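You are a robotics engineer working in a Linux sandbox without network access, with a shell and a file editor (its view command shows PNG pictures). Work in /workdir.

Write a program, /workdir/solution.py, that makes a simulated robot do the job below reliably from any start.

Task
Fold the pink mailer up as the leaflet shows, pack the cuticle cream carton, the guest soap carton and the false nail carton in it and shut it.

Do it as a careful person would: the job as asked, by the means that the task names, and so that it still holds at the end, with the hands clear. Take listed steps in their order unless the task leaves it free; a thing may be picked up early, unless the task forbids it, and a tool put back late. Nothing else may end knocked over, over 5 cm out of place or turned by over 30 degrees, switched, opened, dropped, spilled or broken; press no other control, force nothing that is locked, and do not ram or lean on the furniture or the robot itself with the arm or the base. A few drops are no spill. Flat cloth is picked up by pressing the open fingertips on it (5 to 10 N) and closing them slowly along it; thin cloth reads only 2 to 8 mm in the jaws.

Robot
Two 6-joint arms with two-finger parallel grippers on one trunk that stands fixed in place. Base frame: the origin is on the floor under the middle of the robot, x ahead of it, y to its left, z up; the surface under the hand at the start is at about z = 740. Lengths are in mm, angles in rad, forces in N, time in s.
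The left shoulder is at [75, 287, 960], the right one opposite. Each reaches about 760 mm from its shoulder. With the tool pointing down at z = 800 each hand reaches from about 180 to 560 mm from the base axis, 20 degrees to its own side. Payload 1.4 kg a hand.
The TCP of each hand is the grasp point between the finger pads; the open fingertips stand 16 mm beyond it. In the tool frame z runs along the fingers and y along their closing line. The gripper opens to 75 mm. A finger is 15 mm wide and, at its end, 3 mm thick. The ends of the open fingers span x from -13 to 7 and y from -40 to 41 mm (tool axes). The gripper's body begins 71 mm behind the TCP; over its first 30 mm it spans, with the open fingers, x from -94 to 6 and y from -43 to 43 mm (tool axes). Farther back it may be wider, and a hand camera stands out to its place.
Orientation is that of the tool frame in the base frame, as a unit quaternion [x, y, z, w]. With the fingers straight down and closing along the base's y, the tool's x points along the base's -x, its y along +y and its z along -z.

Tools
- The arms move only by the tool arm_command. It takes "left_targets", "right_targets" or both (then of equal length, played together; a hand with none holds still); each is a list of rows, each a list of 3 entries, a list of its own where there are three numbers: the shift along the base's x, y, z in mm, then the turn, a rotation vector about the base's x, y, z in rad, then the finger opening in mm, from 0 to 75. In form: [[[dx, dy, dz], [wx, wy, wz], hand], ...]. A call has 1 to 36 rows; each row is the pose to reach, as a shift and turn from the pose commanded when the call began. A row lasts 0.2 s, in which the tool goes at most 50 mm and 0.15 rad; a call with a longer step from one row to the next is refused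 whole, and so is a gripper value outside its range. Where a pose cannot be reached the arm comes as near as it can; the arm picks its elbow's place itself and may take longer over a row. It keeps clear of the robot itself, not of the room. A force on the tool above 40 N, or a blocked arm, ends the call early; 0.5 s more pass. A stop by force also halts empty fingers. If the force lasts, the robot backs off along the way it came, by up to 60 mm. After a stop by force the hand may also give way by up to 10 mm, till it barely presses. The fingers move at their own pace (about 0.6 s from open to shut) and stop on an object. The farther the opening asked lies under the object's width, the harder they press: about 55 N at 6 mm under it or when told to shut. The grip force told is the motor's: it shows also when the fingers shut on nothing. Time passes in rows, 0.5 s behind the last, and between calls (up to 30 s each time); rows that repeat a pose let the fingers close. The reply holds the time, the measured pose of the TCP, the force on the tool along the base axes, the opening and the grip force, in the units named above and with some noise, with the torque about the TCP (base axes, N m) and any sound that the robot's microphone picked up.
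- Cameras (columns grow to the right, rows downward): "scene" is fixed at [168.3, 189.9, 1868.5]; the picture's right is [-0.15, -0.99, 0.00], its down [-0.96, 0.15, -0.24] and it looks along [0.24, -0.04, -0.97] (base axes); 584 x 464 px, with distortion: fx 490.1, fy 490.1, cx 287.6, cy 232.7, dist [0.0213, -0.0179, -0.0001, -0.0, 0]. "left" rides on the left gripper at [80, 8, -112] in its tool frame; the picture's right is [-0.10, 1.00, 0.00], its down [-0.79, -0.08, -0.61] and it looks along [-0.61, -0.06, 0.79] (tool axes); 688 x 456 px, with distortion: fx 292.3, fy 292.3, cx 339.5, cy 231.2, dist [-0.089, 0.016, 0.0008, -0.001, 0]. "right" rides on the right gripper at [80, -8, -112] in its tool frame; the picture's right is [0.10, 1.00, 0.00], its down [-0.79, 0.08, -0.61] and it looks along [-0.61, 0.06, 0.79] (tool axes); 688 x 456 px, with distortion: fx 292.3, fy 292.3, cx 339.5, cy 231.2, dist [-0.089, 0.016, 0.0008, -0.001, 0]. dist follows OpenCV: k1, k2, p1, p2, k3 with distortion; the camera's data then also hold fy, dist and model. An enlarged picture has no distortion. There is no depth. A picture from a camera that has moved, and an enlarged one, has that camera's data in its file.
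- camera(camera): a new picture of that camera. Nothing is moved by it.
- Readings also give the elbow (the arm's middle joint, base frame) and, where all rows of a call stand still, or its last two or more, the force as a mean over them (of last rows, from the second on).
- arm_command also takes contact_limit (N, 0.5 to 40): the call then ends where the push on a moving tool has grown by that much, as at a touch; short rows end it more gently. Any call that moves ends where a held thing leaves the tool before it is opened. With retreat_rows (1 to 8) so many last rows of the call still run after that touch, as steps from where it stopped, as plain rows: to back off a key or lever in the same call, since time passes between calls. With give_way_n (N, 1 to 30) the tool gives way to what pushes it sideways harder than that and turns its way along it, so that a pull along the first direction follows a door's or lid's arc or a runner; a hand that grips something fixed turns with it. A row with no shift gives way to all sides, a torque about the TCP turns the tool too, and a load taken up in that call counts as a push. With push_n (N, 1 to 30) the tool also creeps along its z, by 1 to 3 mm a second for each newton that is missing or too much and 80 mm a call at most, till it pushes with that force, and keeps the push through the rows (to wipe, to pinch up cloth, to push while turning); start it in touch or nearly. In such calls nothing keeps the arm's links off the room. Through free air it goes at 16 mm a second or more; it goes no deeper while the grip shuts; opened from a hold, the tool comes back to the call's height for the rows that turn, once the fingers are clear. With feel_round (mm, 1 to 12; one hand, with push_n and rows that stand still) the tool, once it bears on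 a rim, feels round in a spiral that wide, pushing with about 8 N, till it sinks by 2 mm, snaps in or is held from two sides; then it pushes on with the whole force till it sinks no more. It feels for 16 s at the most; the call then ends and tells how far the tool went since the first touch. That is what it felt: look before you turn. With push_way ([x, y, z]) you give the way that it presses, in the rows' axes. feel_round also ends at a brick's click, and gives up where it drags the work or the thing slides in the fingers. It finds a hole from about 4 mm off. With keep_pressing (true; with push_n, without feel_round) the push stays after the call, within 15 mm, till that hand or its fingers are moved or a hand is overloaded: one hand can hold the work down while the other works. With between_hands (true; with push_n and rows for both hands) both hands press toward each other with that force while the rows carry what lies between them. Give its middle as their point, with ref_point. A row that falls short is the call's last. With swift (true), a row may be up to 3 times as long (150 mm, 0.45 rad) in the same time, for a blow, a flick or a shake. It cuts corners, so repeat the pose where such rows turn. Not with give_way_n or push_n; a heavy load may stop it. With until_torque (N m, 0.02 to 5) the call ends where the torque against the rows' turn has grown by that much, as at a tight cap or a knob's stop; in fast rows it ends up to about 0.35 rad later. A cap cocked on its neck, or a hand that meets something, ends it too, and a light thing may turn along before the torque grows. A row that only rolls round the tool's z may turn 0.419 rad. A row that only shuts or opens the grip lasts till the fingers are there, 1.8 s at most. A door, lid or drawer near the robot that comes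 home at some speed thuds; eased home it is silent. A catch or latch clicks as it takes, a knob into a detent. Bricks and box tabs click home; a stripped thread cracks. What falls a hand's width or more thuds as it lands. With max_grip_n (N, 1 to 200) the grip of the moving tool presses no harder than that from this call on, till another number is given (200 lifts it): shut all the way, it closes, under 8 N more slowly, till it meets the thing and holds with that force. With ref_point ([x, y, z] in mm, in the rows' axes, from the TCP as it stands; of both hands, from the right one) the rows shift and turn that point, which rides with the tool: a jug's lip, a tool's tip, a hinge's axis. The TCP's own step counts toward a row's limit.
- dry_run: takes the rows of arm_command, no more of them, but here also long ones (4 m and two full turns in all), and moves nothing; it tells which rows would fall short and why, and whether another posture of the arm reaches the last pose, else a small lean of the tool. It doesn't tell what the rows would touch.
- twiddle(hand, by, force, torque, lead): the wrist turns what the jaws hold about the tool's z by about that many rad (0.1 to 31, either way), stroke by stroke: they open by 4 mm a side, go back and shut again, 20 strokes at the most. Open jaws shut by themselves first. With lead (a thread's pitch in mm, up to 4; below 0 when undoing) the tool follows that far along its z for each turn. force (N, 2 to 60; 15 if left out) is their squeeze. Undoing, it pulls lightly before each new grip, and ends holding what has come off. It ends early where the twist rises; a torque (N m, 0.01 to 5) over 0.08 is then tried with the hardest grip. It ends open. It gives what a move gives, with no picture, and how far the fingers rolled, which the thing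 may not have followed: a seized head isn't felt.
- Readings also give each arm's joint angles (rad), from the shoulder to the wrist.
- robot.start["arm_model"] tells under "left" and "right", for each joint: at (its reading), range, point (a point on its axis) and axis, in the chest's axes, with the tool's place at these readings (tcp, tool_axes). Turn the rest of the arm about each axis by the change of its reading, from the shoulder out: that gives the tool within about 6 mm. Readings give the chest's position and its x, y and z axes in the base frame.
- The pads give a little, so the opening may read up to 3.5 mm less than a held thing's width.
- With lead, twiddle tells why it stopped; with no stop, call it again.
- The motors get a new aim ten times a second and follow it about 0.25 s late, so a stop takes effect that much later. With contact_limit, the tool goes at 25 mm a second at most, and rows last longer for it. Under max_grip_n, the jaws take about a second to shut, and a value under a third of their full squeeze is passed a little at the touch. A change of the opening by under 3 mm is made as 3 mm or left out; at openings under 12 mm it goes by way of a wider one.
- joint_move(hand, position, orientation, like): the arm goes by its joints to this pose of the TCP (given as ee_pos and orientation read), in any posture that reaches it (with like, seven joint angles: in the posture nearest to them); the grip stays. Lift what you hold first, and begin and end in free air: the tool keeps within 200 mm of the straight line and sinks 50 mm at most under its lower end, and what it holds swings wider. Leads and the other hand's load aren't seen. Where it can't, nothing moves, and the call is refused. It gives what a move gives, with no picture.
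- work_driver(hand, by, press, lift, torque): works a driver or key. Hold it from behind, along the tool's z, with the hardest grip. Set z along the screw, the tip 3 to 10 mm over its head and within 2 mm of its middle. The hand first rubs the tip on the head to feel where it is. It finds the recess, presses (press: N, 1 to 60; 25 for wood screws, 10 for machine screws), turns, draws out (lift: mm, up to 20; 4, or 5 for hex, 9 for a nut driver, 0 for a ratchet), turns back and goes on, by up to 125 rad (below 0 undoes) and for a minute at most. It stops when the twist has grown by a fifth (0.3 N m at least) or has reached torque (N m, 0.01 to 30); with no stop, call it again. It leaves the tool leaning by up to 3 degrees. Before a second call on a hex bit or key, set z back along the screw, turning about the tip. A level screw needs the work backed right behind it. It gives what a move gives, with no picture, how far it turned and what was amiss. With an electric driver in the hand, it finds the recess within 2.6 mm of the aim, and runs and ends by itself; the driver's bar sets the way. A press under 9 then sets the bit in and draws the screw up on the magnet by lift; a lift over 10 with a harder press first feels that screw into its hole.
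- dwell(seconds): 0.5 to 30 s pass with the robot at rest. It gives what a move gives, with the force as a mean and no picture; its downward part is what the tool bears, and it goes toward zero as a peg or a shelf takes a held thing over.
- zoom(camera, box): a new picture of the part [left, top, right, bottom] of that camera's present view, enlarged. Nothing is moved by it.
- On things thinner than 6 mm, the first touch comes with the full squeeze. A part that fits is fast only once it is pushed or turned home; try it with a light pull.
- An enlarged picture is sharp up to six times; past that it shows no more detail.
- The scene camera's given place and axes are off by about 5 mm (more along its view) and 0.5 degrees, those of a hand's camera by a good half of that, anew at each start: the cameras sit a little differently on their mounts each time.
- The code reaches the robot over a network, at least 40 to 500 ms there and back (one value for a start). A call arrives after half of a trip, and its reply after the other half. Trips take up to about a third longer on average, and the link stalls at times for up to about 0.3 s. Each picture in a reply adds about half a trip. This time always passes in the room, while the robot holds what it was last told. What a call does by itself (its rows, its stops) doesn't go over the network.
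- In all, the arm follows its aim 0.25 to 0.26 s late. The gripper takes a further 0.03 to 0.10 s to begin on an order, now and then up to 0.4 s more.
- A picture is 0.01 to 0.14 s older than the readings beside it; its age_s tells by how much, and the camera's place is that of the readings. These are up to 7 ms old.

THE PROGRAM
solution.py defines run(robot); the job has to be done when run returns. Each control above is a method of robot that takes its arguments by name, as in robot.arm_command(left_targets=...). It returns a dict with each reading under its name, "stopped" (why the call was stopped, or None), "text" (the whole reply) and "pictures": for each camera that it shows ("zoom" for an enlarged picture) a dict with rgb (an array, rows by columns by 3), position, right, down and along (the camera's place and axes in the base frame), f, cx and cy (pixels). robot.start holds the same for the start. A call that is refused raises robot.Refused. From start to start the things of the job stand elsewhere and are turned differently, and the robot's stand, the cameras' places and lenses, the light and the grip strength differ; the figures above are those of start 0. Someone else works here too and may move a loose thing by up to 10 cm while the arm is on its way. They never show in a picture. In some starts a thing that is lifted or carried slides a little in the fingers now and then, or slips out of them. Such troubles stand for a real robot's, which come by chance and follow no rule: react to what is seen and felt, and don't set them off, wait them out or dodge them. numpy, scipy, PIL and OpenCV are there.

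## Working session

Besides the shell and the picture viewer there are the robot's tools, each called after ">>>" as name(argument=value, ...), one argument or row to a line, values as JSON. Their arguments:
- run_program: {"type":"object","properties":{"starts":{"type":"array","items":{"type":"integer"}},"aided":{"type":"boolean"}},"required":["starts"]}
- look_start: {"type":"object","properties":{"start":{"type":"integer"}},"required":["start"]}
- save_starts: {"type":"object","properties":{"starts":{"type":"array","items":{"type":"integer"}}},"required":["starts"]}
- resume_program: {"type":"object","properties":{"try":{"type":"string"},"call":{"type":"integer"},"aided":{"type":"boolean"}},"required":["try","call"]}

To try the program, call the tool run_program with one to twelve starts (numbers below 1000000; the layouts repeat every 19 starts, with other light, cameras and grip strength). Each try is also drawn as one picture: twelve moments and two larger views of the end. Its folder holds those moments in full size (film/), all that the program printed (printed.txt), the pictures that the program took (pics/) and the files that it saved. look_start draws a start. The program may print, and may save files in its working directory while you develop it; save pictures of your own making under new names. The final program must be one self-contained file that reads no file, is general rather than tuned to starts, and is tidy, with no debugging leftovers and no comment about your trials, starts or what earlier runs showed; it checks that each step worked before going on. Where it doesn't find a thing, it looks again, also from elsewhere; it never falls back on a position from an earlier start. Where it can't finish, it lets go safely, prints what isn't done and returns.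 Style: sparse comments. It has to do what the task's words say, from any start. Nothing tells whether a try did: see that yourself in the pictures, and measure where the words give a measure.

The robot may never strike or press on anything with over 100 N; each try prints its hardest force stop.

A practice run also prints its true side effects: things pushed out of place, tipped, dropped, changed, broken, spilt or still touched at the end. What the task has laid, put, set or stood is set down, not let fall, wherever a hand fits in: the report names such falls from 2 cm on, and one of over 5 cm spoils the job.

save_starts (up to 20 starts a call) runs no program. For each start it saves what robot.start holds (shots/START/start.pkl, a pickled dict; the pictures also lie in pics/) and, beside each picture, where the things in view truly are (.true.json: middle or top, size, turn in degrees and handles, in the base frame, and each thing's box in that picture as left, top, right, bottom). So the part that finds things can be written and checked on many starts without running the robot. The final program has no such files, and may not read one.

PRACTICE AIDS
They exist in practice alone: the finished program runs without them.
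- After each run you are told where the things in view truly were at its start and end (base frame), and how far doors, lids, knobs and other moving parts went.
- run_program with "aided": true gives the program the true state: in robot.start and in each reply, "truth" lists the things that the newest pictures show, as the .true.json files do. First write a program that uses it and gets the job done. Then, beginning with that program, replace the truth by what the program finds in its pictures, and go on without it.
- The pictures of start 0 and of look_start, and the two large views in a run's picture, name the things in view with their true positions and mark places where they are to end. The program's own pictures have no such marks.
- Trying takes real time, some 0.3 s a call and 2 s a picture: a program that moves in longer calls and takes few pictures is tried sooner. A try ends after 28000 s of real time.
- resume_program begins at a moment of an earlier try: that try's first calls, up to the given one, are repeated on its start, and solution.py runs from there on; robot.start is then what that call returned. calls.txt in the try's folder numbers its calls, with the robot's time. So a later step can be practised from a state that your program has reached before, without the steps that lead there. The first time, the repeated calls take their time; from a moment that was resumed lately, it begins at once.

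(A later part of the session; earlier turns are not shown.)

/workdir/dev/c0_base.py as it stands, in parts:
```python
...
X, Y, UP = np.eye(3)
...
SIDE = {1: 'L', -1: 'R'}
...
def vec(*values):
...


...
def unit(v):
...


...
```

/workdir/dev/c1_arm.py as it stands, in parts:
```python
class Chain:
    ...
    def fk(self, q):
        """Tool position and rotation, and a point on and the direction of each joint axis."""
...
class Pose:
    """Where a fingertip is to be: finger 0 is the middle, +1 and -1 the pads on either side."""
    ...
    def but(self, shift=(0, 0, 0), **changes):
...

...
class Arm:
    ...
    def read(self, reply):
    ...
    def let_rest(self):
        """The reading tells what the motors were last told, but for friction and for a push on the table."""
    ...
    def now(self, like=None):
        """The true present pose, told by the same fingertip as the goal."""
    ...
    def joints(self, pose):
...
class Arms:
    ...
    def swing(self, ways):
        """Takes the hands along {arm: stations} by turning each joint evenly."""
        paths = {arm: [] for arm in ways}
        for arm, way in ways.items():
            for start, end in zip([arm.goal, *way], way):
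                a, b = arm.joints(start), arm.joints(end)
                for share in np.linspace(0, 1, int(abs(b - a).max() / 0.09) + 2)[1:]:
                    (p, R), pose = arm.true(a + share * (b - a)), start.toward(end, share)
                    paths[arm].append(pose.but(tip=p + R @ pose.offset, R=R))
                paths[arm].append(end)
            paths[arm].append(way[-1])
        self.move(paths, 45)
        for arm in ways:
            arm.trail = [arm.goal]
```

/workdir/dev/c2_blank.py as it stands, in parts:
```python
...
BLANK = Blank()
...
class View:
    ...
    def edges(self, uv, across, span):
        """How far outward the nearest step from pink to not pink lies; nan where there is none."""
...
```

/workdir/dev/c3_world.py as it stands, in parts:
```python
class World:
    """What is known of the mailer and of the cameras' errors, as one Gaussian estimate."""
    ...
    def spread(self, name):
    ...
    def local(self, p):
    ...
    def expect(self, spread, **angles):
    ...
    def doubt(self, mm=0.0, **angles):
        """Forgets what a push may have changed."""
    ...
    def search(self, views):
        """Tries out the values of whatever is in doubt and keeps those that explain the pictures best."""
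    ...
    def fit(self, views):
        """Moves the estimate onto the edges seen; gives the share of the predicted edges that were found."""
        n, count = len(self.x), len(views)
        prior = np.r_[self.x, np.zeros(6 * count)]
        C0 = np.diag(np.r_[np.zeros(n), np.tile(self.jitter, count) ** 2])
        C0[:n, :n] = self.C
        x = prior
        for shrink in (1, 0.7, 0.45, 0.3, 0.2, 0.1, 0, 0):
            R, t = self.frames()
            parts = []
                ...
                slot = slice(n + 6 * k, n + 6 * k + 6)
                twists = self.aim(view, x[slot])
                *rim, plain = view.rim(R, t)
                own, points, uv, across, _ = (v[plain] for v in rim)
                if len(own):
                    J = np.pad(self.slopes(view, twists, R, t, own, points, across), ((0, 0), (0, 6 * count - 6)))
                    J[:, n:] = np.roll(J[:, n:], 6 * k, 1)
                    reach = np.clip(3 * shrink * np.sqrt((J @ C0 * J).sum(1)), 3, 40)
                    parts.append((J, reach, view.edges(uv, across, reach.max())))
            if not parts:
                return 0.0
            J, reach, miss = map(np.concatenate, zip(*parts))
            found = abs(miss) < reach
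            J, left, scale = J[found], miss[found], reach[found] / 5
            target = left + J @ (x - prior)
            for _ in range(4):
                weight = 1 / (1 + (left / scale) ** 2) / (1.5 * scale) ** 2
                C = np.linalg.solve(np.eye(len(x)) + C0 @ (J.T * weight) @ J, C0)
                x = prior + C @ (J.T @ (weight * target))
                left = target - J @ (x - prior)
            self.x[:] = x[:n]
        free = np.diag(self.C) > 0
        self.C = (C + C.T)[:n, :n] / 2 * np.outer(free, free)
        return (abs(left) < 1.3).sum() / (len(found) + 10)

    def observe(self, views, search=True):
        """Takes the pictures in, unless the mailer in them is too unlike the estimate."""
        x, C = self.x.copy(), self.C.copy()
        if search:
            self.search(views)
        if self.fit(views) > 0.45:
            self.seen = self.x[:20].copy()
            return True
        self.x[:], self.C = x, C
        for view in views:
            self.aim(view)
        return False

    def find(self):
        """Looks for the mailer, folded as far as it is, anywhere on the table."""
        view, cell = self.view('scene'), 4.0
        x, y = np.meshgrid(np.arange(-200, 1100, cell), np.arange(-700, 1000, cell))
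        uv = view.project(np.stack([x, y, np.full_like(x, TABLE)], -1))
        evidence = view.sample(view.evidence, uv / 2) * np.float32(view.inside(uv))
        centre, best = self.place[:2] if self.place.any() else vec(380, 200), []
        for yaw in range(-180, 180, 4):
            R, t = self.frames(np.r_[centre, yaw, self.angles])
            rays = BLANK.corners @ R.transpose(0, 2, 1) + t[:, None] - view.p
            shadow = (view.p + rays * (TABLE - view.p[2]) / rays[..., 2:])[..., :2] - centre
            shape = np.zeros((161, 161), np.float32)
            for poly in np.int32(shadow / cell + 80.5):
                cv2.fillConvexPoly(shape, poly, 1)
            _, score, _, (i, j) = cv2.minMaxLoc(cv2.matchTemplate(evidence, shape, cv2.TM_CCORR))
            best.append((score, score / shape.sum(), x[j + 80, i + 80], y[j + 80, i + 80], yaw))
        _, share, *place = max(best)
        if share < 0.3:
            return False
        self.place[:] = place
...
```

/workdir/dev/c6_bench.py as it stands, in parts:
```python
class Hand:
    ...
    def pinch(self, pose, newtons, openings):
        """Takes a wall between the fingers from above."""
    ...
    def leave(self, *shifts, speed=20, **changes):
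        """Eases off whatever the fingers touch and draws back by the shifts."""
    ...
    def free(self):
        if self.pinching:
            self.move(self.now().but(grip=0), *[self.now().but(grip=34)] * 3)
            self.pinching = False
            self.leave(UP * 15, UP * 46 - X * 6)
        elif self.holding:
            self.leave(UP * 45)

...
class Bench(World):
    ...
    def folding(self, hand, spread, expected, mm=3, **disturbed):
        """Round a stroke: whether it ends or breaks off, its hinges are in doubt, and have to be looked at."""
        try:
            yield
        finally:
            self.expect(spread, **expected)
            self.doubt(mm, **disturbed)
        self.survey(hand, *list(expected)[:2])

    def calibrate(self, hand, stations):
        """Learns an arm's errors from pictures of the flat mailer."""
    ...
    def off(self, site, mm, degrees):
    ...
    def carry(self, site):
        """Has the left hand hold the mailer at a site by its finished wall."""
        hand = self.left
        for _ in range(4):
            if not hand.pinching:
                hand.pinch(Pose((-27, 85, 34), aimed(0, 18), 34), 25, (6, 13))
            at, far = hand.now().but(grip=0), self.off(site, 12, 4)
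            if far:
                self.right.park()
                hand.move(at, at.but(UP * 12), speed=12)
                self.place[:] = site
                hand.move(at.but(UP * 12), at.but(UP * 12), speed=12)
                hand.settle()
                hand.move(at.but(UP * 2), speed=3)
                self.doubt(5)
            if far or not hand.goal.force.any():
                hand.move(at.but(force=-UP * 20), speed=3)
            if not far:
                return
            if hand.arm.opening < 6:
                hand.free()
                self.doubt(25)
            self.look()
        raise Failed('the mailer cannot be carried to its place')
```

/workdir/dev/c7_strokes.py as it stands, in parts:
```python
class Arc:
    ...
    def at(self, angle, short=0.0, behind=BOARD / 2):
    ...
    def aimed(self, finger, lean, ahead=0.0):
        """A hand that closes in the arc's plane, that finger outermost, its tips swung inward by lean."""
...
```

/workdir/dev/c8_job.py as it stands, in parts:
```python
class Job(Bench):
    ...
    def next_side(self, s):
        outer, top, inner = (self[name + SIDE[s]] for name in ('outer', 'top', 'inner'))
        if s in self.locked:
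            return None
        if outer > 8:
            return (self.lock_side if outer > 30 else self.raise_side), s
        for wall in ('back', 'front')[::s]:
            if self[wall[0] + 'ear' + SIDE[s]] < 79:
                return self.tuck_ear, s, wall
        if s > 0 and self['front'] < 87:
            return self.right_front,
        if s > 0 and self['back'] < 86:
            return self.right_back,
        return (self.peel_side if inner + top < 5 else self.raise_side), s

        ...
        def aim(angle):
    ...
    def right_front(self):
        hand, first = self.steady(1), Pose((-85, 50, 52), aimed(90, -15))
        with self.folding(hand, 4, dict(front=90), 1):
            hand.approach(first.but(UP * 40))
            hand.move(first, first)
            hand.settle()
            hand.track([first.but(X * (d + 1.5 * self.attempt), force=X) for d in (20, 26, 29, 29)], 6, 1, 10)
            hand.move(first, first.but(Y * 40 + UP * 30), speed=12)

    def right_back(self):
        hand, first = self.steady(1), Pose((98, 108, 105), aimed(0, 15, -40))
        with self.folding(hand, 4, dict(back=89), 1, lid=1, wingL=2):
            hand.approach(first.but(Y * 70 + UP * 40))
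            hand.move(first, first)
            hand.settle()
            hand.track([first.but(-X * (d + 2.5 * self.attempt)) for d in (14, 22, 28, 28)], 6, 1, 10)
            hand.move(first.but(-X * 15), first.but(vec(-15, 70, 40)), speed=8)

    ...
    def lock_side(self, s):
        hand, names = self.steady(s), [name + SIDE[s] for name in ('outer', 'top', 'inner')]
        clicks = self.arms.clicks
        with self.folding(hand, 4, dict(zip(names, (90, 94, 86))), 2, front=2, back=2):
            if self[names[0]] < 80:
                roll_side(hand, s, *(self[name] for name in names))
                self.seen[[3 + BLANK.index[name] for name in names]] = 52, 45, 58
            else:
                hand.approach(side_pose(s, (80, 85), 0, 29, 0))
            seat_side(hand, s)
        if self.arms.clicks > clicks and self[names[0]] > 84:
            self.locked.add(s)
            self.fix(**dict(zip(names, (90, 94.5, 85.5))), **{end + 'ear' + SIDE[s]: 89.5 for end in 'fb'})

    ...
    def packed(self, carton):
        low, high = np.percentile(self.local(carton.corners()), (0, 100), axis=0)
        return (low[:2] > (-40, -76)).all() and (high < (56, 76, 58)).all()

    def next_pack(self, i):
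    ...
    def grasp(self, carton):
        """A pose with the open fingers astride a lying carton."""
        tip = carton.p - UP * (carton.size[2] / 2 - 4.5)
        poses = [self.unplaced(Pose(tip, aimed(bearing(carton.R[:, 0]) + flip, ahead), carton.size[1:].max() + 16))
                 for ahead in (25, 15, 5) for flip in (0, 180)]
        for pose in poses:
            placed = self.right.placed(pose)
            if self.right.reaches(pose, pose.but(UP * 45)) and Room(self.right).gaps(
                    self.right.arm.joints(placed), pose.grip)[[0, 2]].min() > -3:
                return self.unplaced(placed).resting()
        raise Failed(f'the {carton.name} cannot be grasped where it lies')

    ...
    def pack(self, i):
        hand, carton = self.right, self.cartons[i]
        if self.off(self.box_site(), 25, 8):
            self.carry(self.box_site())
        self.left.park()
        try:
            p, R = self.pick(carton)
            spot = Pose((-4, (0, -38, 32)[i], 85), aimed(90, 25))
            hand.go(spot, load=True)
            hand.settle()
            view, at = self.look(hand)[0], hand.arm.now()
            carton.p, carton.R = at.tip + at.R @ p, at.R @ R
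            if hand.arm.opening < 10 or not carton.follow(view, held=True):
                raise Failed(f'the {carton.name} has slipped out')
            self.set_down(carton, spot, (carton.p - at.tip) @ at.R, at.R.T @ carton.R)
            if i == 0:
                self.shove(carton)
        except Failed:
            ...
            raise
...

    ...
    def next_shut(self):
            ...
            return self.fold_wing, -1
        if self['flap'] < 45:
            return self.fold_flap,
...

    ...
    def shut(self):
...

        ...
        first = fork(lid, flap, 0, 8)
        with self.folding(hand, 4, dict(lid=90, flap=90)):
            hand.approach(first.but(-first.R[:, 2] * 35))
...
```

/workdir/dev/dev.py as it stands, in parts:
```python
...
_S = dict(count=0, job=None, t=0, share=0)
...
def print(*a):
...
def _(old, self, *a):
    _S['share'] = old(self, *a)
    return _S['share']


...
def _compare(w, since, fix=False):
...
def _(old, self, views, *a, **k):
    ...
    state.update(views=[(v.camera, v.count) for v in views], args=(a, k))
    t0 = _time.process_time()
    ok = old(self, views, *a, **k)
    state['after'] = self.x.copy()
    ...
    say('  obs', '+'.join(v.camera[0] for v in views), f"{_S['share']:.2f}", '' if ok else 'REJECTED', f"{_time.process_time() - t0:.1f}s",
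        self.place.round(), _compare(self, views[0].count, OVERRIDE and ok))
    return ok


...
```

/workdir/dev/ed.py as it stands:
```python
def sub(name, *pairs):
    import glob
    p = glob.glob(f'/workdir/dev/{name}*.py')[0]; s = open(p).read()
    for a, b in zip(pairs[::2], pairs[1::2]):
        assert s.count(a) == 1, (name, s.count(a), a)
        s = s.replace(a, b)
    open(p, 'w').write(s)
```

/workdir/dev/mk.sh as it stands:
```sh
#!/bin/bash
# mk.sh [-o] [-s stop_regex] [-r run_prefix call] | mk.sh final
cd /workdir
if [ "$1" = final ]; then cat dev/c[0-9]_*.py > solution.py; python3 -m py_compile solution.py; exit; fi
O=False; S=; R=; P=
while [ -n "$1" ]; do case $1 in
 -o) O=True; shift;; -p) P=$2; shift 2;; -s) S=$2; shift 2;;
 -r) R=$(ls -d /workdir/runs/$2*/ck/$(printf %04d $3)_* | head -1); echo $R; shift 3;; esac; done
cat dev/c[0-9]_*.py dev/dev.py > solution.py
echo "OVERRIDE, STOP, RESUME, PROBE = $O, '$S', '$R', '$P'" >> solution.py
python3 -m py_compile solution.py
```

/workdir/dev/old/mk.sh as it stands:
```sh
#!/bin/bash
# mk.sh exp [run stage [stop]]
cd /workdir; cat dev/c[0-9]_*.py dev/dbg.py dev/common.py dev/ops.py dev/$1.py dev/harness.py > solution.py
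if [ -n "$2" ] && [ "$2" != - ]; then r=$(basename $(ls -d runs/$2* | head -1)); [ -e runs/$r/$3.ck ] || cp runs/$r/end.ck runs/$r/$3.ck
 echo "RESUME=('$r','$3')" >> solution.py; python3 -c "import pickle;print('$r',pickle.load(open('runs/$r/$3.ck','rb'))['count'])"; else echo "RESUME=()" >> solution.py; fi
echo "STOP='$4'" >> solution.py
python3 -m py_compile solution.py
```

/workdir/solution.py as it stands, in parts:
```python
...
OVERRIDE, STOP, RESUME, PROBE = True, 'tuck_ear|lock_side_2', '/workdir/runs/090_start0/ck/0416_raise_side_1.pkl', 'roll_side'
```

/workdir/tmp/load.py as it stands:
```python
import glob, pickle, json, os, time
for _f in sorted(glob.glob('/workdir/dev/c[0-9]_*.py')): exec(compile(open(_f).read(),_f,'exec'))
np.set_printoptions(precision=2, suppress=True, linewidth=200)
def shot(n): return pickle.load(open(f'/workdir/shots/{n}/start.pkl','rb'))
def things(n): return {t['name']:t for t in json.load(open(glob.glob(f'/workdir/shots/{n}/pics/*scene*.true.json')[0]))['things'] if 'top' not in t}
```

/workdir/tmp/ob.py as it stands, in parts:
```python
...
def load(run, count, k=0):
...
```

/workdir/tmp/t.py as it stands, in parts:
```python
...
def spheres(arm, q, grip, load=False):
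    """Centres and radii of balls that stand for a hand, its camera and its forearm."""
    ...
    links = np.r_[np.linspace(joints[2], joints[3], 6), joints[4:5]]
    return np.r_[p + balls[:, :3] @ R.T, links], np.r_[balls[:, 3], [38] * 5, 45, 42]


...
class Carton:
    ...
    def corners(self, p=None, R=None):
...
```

View /workdir/tmp/a.png

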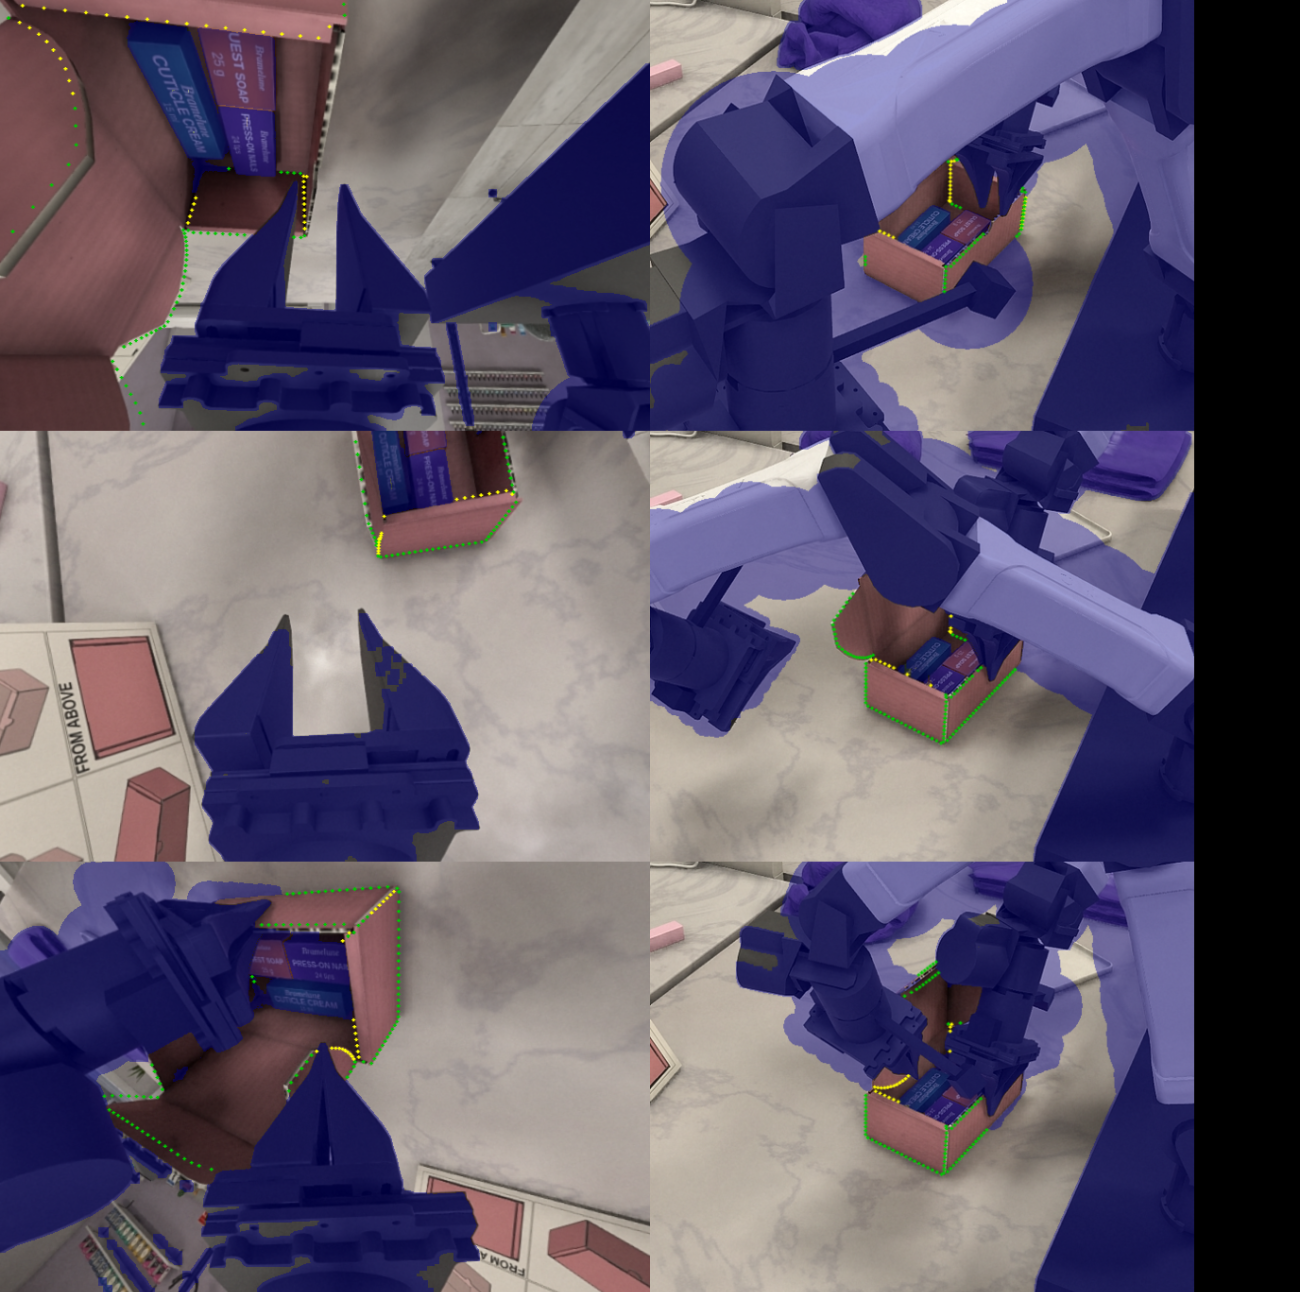

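```bash
cd /workdir/dev && python3 - <<'E'
from ed import sub
sub('c3',
'''        """Moves the estimate onto the edges seen; gives the share of the predicted edges that were found."""''',
'''        """Moves the estimate onto the edges seen; gives for each panel how many were predicted and how many found."""''',
"""                    parts.append((J, reach, view.edges(uv, across, reach.max())))
            if not parts:
                return 0.0
            J, reach, miss = map(np.concatenate, zip(*parts))
""","""                    parts.append((own, J, reach, view.edges(uv, across, reach.max())))
            if not parts:
                return np.zeros((2, len(R)))
            own, J, reach, miss = map(np.concatenate, zip(*parts))
""",
"""        return (abs(left) < 1.3).sum() / (len(found) + 10)
""","""        return [np.bincount(panel, minlength=len(R)) for panel in (own, own[found][abs(left) < 1.3])]
""",
'''        """Takes the pictures in, unless the mailer in them is too unlike the estimate."""
        x, C = self.x.copy(), self.C.copy()
        if search:
            self.search(views)
        if self.fit(views) > 0.45:
            self.seen = self.x[:20].copy()
            return True
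        self.x[:], self.C = x, C
        for view in views:
            self.aim(view)
        return False
''','''        """Takes the pictures in, unless the mailer in them is too unlike the estimate.

        Where a panel's edges are missing, it is looked for farther afield.
        """
        def state():
            return self.x.copy(), self.C.copy(), [(view.p, view.R) for view in views]

        def restore(x, C, eyes):
            self.x[:], self.C = x, C.copy()
            for view, eye in zip(views, eyes):
                view.p, view.R = eye

        before = best = state()
        most, astray = 0, []
        for _ in range(2):
            self.doubt(**{name: 12 if i in astray else 4 for name, i in BLANK.index.items()
                          if self.spread(name) and BLANK.chain[astray, i].any()})
            if search:
                self.search(views)
            predicted, found = self.fit(views)
            if found.sum() > max(0.45 * (predicted.sum() + 10), most + 4):
                most, best = found.sum(), state()
            restore(*before)
            astray = np.flatnonzero((found < 0.35 * predicted - 2) & (np.diag(self.C)[3:20] > 0))
            if not (search and len(astray)):
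                break
        restore(*best)
        if most:
            self.seen = self.x[:20].copy()
        return most > 0
''')
sub('c4', "[38] * 5, 45, 42]", "[40] * 5, 54, 47]")
sub('c1', """        paths = {arm: [] for arm in ways}
        for arm, way in ways.items():
""","""        paths = {arm: [] for arm in ways}
        for arm, way in ways.items():
            arm.let_rest()
            arm.goal = arm.now()
""")
sub('c6',
"self.leave(UP * 15, UP * 46 - X * 6)", "self.leave(vec(-5, 0, 15), vec(-12, 0, 46), vec(-40, 0, 52))",
'''        try:
            yield
        finally:
            self.expect(spread, **expected)
            self.doubt(mm, **disturbed)
''','''        self.doubt(**dict.fromkeys(expected, 0))
        try:
            yield
        except Failed:
            self.seen[[3 + BLANK.index[name] for name in expected]] = list(expected.values())
            raise
        self.expect(spread, **expected)
        self.doubt(mm, **disturbed)
''',
"""        self.doubt(**dict.fromkeys(expected, 0))
""","",
'''"""Round a stroke: whether it ends or breaks off, its hinges are in doubt, and have to be looked at."""''',
'''"""Round a stroke: its hinges are looked at afterwards, between where they were and where they should be."""''',
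'''        """Has the left hand hold the mailer at a site by its finished wall."""
        hand = self.left
        for _ in range(4):
            if not hand.pinching:
                hand.pinch(Pose((-27, 85, 34), aimed(0, 18), 34), 25, (6, 13))
''','''        """Has the left hand hold the mailer at a site by its finished wall, or by the front once the wing is over that."""
        hand = self.left
        for _ in range(4):
            if not hand.pinching and self['wingL'] > 30:
                hand.pinch(Pose((-51.5, 5, 24), aimed(-90, 20, -2), 22), 30, (0, 6))
            elif not hand.pinching:
                hand.pinch(Pose((-27, 85, 34), aimed(0, 18), 34), 25, (6, 13))
''',
"if hand.arm.opening < 6:\n                hand.free()", "if hand.arm.opening < opening - 1.5:\n                hand.free()",
"            at, far = hand.now().but(grip=0), self.off(site, 12, 4)", "            at, far, opening = hand.now().but(grip=0), self.off(site, 12, 4), hand.arm.opening")
sub('c8',
"self['front'] < 87:", "self['front'] < 85.5:", "self['back'] < 86:", "self['back'] < 85.5:",
"(20, 26, 29, 29)", "(18, 23, 25.5, 25.5)", "dict(front=90), 1)", "dict(front=88), 1)",
"(14, 22, 28, 28)", "(13, 20, 25, 25)", "dict(back=89), 1,", "dict(back=88), 1,",
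"+ SIDE[s]] < 79:", "+ SIDE[s]] < (79 if s > 0 else 74):",
"if self.arms.clicks > clicks and self[names[0]] > 84:", "if (self.arms.clicks > clicks or self.attempt > 1) and self[names[0]] > 84:",
"""        low, high = np.percentile(self.local(carton.corners()), (0, 100), axis=0)
        return (low[:2] > (-40, -76)).all() and (high < (56, 76, 58)).all()
""","""        return (abs(self.local(carton.p)[:2]) < (44, 66)).all()
""",
"for ahead in (25, 15, 5)", "for ahead in (20, 12, 4)",
"spot = Pose((-4, (0, -38, 32)[i], 85), aimed(90, 25))", "spot = Pose((-4, (0, -39, 33)[i], 85), aimed(90, 20))",
"if self['flap'] < 45:", "if self['flap'] < 35:",
"with self.folding(hand, 4, dict(lid=90, flap=90)):", "with self.folding(hand, 4, dict(lid=90, flap=90), flap=10):")
s=open('dev.py').read()
s=s.replace("""    _S['share'] = old(self, *a)
    return _S['share']
""","""    p, f = old(self, *a)
    _S['share'], _S['fits'] = f.sum() / (p.sum() + 10), _S.get('fits', 0) + 1
    _S['lost'] = [n for n, i in BLANK.index.items() if f[i] < 0.35 * p[i] - 2 and self.spread(n)]
    return p, f
""").replace("""    t0 = _time.process_time()
    ok = old""","""    t0, _S['fits'] = _time.process_time(), 0
    ok = old""").replace("""_compare(self, views[0].count, OVERRIDE and ok))""","""_compare(self, views[0].count, OVERRIDE and ok))
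    _S['t2'] = _S.get('t2', 0) + (_S['fits'] > 1)""")
open('dev.py','w').write(s)
E
cd .. && cat > tmp/all.py <<'E'
exec(open('/workdir/tmp/ob.py').read().split("if __name__")[0])
_fit=World.fit
def fit(self,*a):
    p,f=_fit(self,*a); L.append(f"{f.sum()}/{p.sum()}"+''.join(' '+n for n,i in BLANK.index.items() if f[i]<0.35*p[i]-2 and self.spread(n))); return p,f
World.fit=fit
run=sys.argv[1]; a,b=map(int,sys.argv[2:4]); seen={}
for f in sorted(glob.glob(f'/workdir/runs/{run}/obs/*'),key=lambda f:int(f.split('_')[-1][:-4])):
    c=int(os.path.basename(f)[:4]); k=seen[c]=seen.get(c,-1)+1
    if not a<=c<=b: continue
    try: w,views,s=load(run,c,k)
    except Exception as e: continue
    L=[]; t=time.time(); ok=w.observe(views,*s['args'][0],**s['args'][1])
    cmp=_compare(w,views[0].count)
    if len(L)>1 or '!' in cmp or not ok: print(c,ok,f'{time.time()-t:.1f}s',' | '.join(L),' '.join(x for x in cmp.split()[1:]))
E
python3 tmp/all.py 090_start16 150 977
```

```text
381 True 0.1s 128/179 back=86~1/80!
521 True 0.6s 239/287 bearL | 240/280 
524 True 0.5s 266/300 bearL | 266/285 
527 True 0.7s 304/343 bearL innerL | 305/342 bearL 
570 True 0.4s 220/260 fearR=92~1/89!
577 True 0.1s 70/93 fearR=92~1/89!
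600 True 0.9s 208/278 fearR | 214/278 fearR=80~1/78 bearR=91~1/89
732 True 0.2s 192/240 fearR=96~0/89!
879 True 0.2s 197/245 wingR=91~7/87!
882 True 0.1s 151/182 wingR=91~6/87!
899 True 0.6s 197/241 flap | 196/241 flap lid=-13~0
902 True 0.4s 152/180 flap | 151/189 flap 
911 True 0.3s 53/96 wingR | 57/95 
943 True 0.7s 83/120 flap | 91/114 back=95~2/89! flap=49~1
946 True 0.4s 118/190 flap wingR | 122/170 
968 False 2.3s 57/243 wingR | 58/243 wingR lid=90~16/-2! flap=90~16/44!
968 False 3.2s 74/241 wingL wingR | 76/243 wingL wingR lid=90~20/-2! flap=90~20/44!
973 False 3.3s 63/222 flap wingL wingR | 63/221 flap wingL wingR lid=90~20/-2! flap=90~20/44!
973 True 1.7s 116/176 lid=-7~3/-2! flap=57~3/44! wingR=80~5
```

```bash
cd /workdir && python3 tmp/ob.py 090_start16 381 353
```

```text
prior {'floor': '-0~-0', 'front': '91~1', 'back': '79~3', 'lid': '1~0', 'flap': '0~0', 'fearL': '-36~0', 'bearL': '87~1', 'wingL': '1~0', 'outerL': '-0~0', 'topL': '0~0', 'innerL': '0~0', 'fearR': '-39~0', 'bearR': '-38~0', 'outerR': '-0~-0'}
True [360.94 262.62 -15.14] d(-7,-3,-0.1) back=86~1/80!
prior {'floor': '0~0', 'front': '90~1', 'back': '93~3', 'lid': '1~0', 'flap': '0~0', 'fearL': '-37~0', 'bearL': '-39~0', 'wingL': '1~0', 'outerL': '-0~0', 'topL': '0~0', 'innerL': '0~0', 'fearR': '-39~0', 'bearR': '-38~0', 'outerR': '-0~-0'}
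True [360.36 259.83 -15.31] d(-8,-6,-0.3) back=81~0/82
```

View /workdir/tmp/a.png

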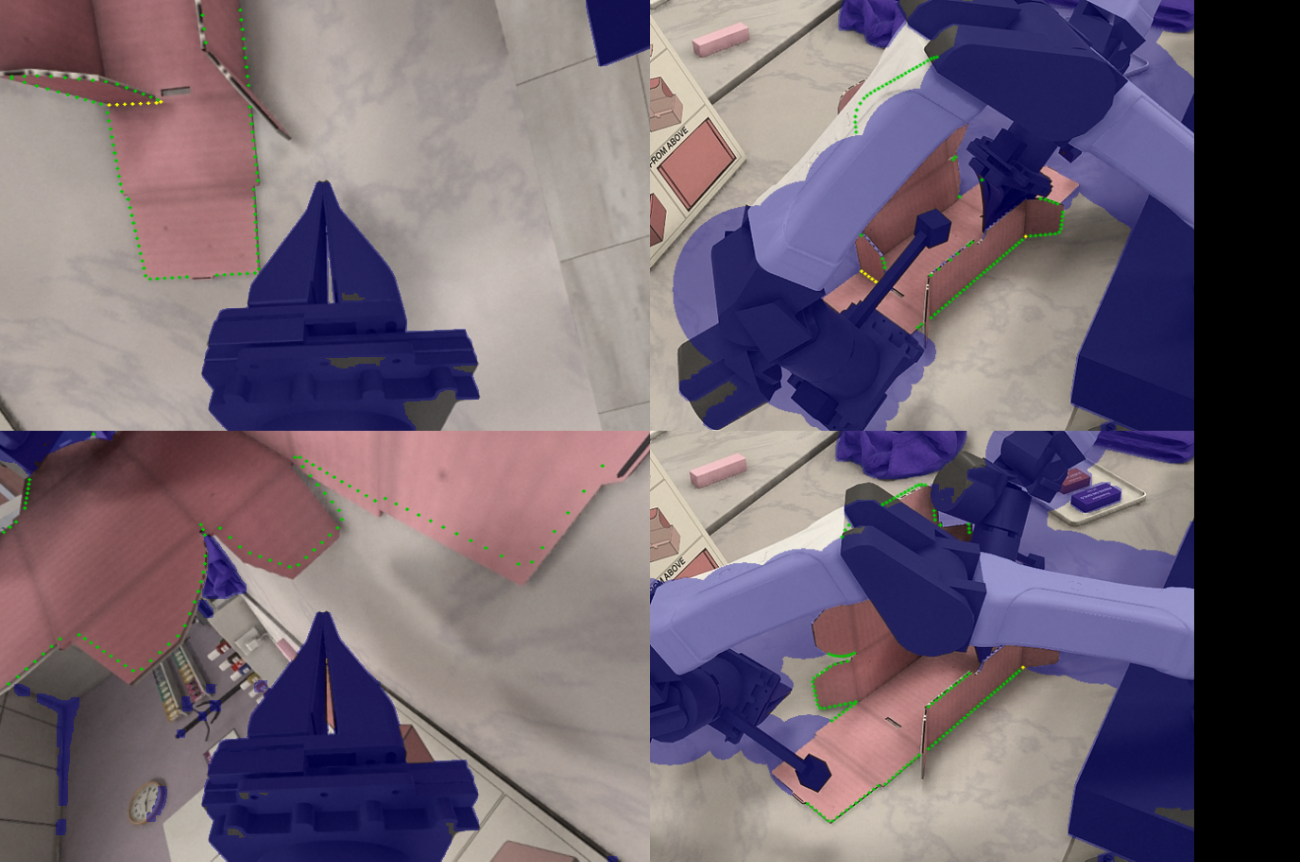

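```bash
cd /workdir/dev && python3 - <<'E'
from ed import sub
sub('c3',
"""                joints = arm.chain.fk(arm.q)[2]
                balls += [spheres(arm, arm.q, arm.opening), (np.linspace(joints[1], joints[2], 8), np.full(8, 55))]
""","""                _, _, (_, shoulder, elbow, wrist, *_), axes = arm.chain.fk(arm.q)
                crook = elbow + np.cross(unit(wrist - elbow), axes[2]) * 55
                balls += [spheres(arm, arm.q, arm.opening),
                          (np.r_[np.linspace(shoulder, elbow, 8), np.linspace(crook, wrist, 8)], np.full(16, 55))]
""",
"""            self.doubt(**{name: 12 if i in astray else 4 for name, i in BLANK.index.items()
                          if self.spread(name) and BLANK.chain[astray, i].any()})
""","""            self.doubt(**{name: 12 if i in astray else 3 * (BLANK.parent[i] != 0) for name, i in BLANK.index.items()
                          if self.spread(name) and BLANK.chain[astray, i].any()})
""")
E
cd .. && python3 tmp/all.py 090_start16 370 977; python3 tmp/dry.py 0 5 | tail -5; bash dev/mk.sh
```

```text
521 True 0.6s 239/287 bearL | 239/280 
524 True 0.4s 266/300 bearL | 266/285 
527 True 0.5s 304/343 bearL innerL | 305/343 bearL innerL 
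570 True 0.3s 220/260 fearR=92~1/89!
577 True 0.1s 70/93 fearR=92~1/89!
600 True 0.8s 208/278 fearR | 213/278 fearR=80~1/78
732 True 0.3s 192/240 fearR=96~0/89!
879 True 0.4s 197/244 wingR=91~7/87!
882 True 0.1s 151/181 wingR=91~6/87!
899 True 0.6s 197/241 flap | 197/241 flap lid=-13~0
902 True 0.3s 152/180 flap | 152/189 flap 
911 True 0.2s 53/96 wingR | 61/95 wingR=91~1/87!
943 True 0.6s 83/120 flap | 89/114 lid=-3~0 flap=46~1
946 True 0.4s 118/190 flap wingR | 128/169 wingR flap=46~1 wingR=90~9
968 False 2.6s 57/243 wingR | 57/242 wingR lid=90~16/-2! flap=90~16/44!
968 False 3.0s 74/241 wingL wingR | 76/243 wingL wingR lid=90~20/-2! flap=90~20/44!
973 False 2.8s 62/215 flap wingL wingR | 60/213 flap wingL wingR lid=90~20/-2! flap=90~20/44!
973 True 2.0s 133/166 lid=-6~3/-2! flap=54~4/44! wingL=87~2/91! wingR=73~4
== start 5
   drag [-79. -34.] -> [344. 238.  10.]
   swivel -25.0 [393. 247.] -> [311. 261. -15.]
   drag [34. -1.] -> [345. 260. -15.]
calls 497 rows 3775 24s {('force_front', 'left'): array([73.83,  2.45]), ('tuck_ear', 'left'): array([-10.12,  99.  ]), ('pack', 'left'): array([-8.71, 99.  ])}
```

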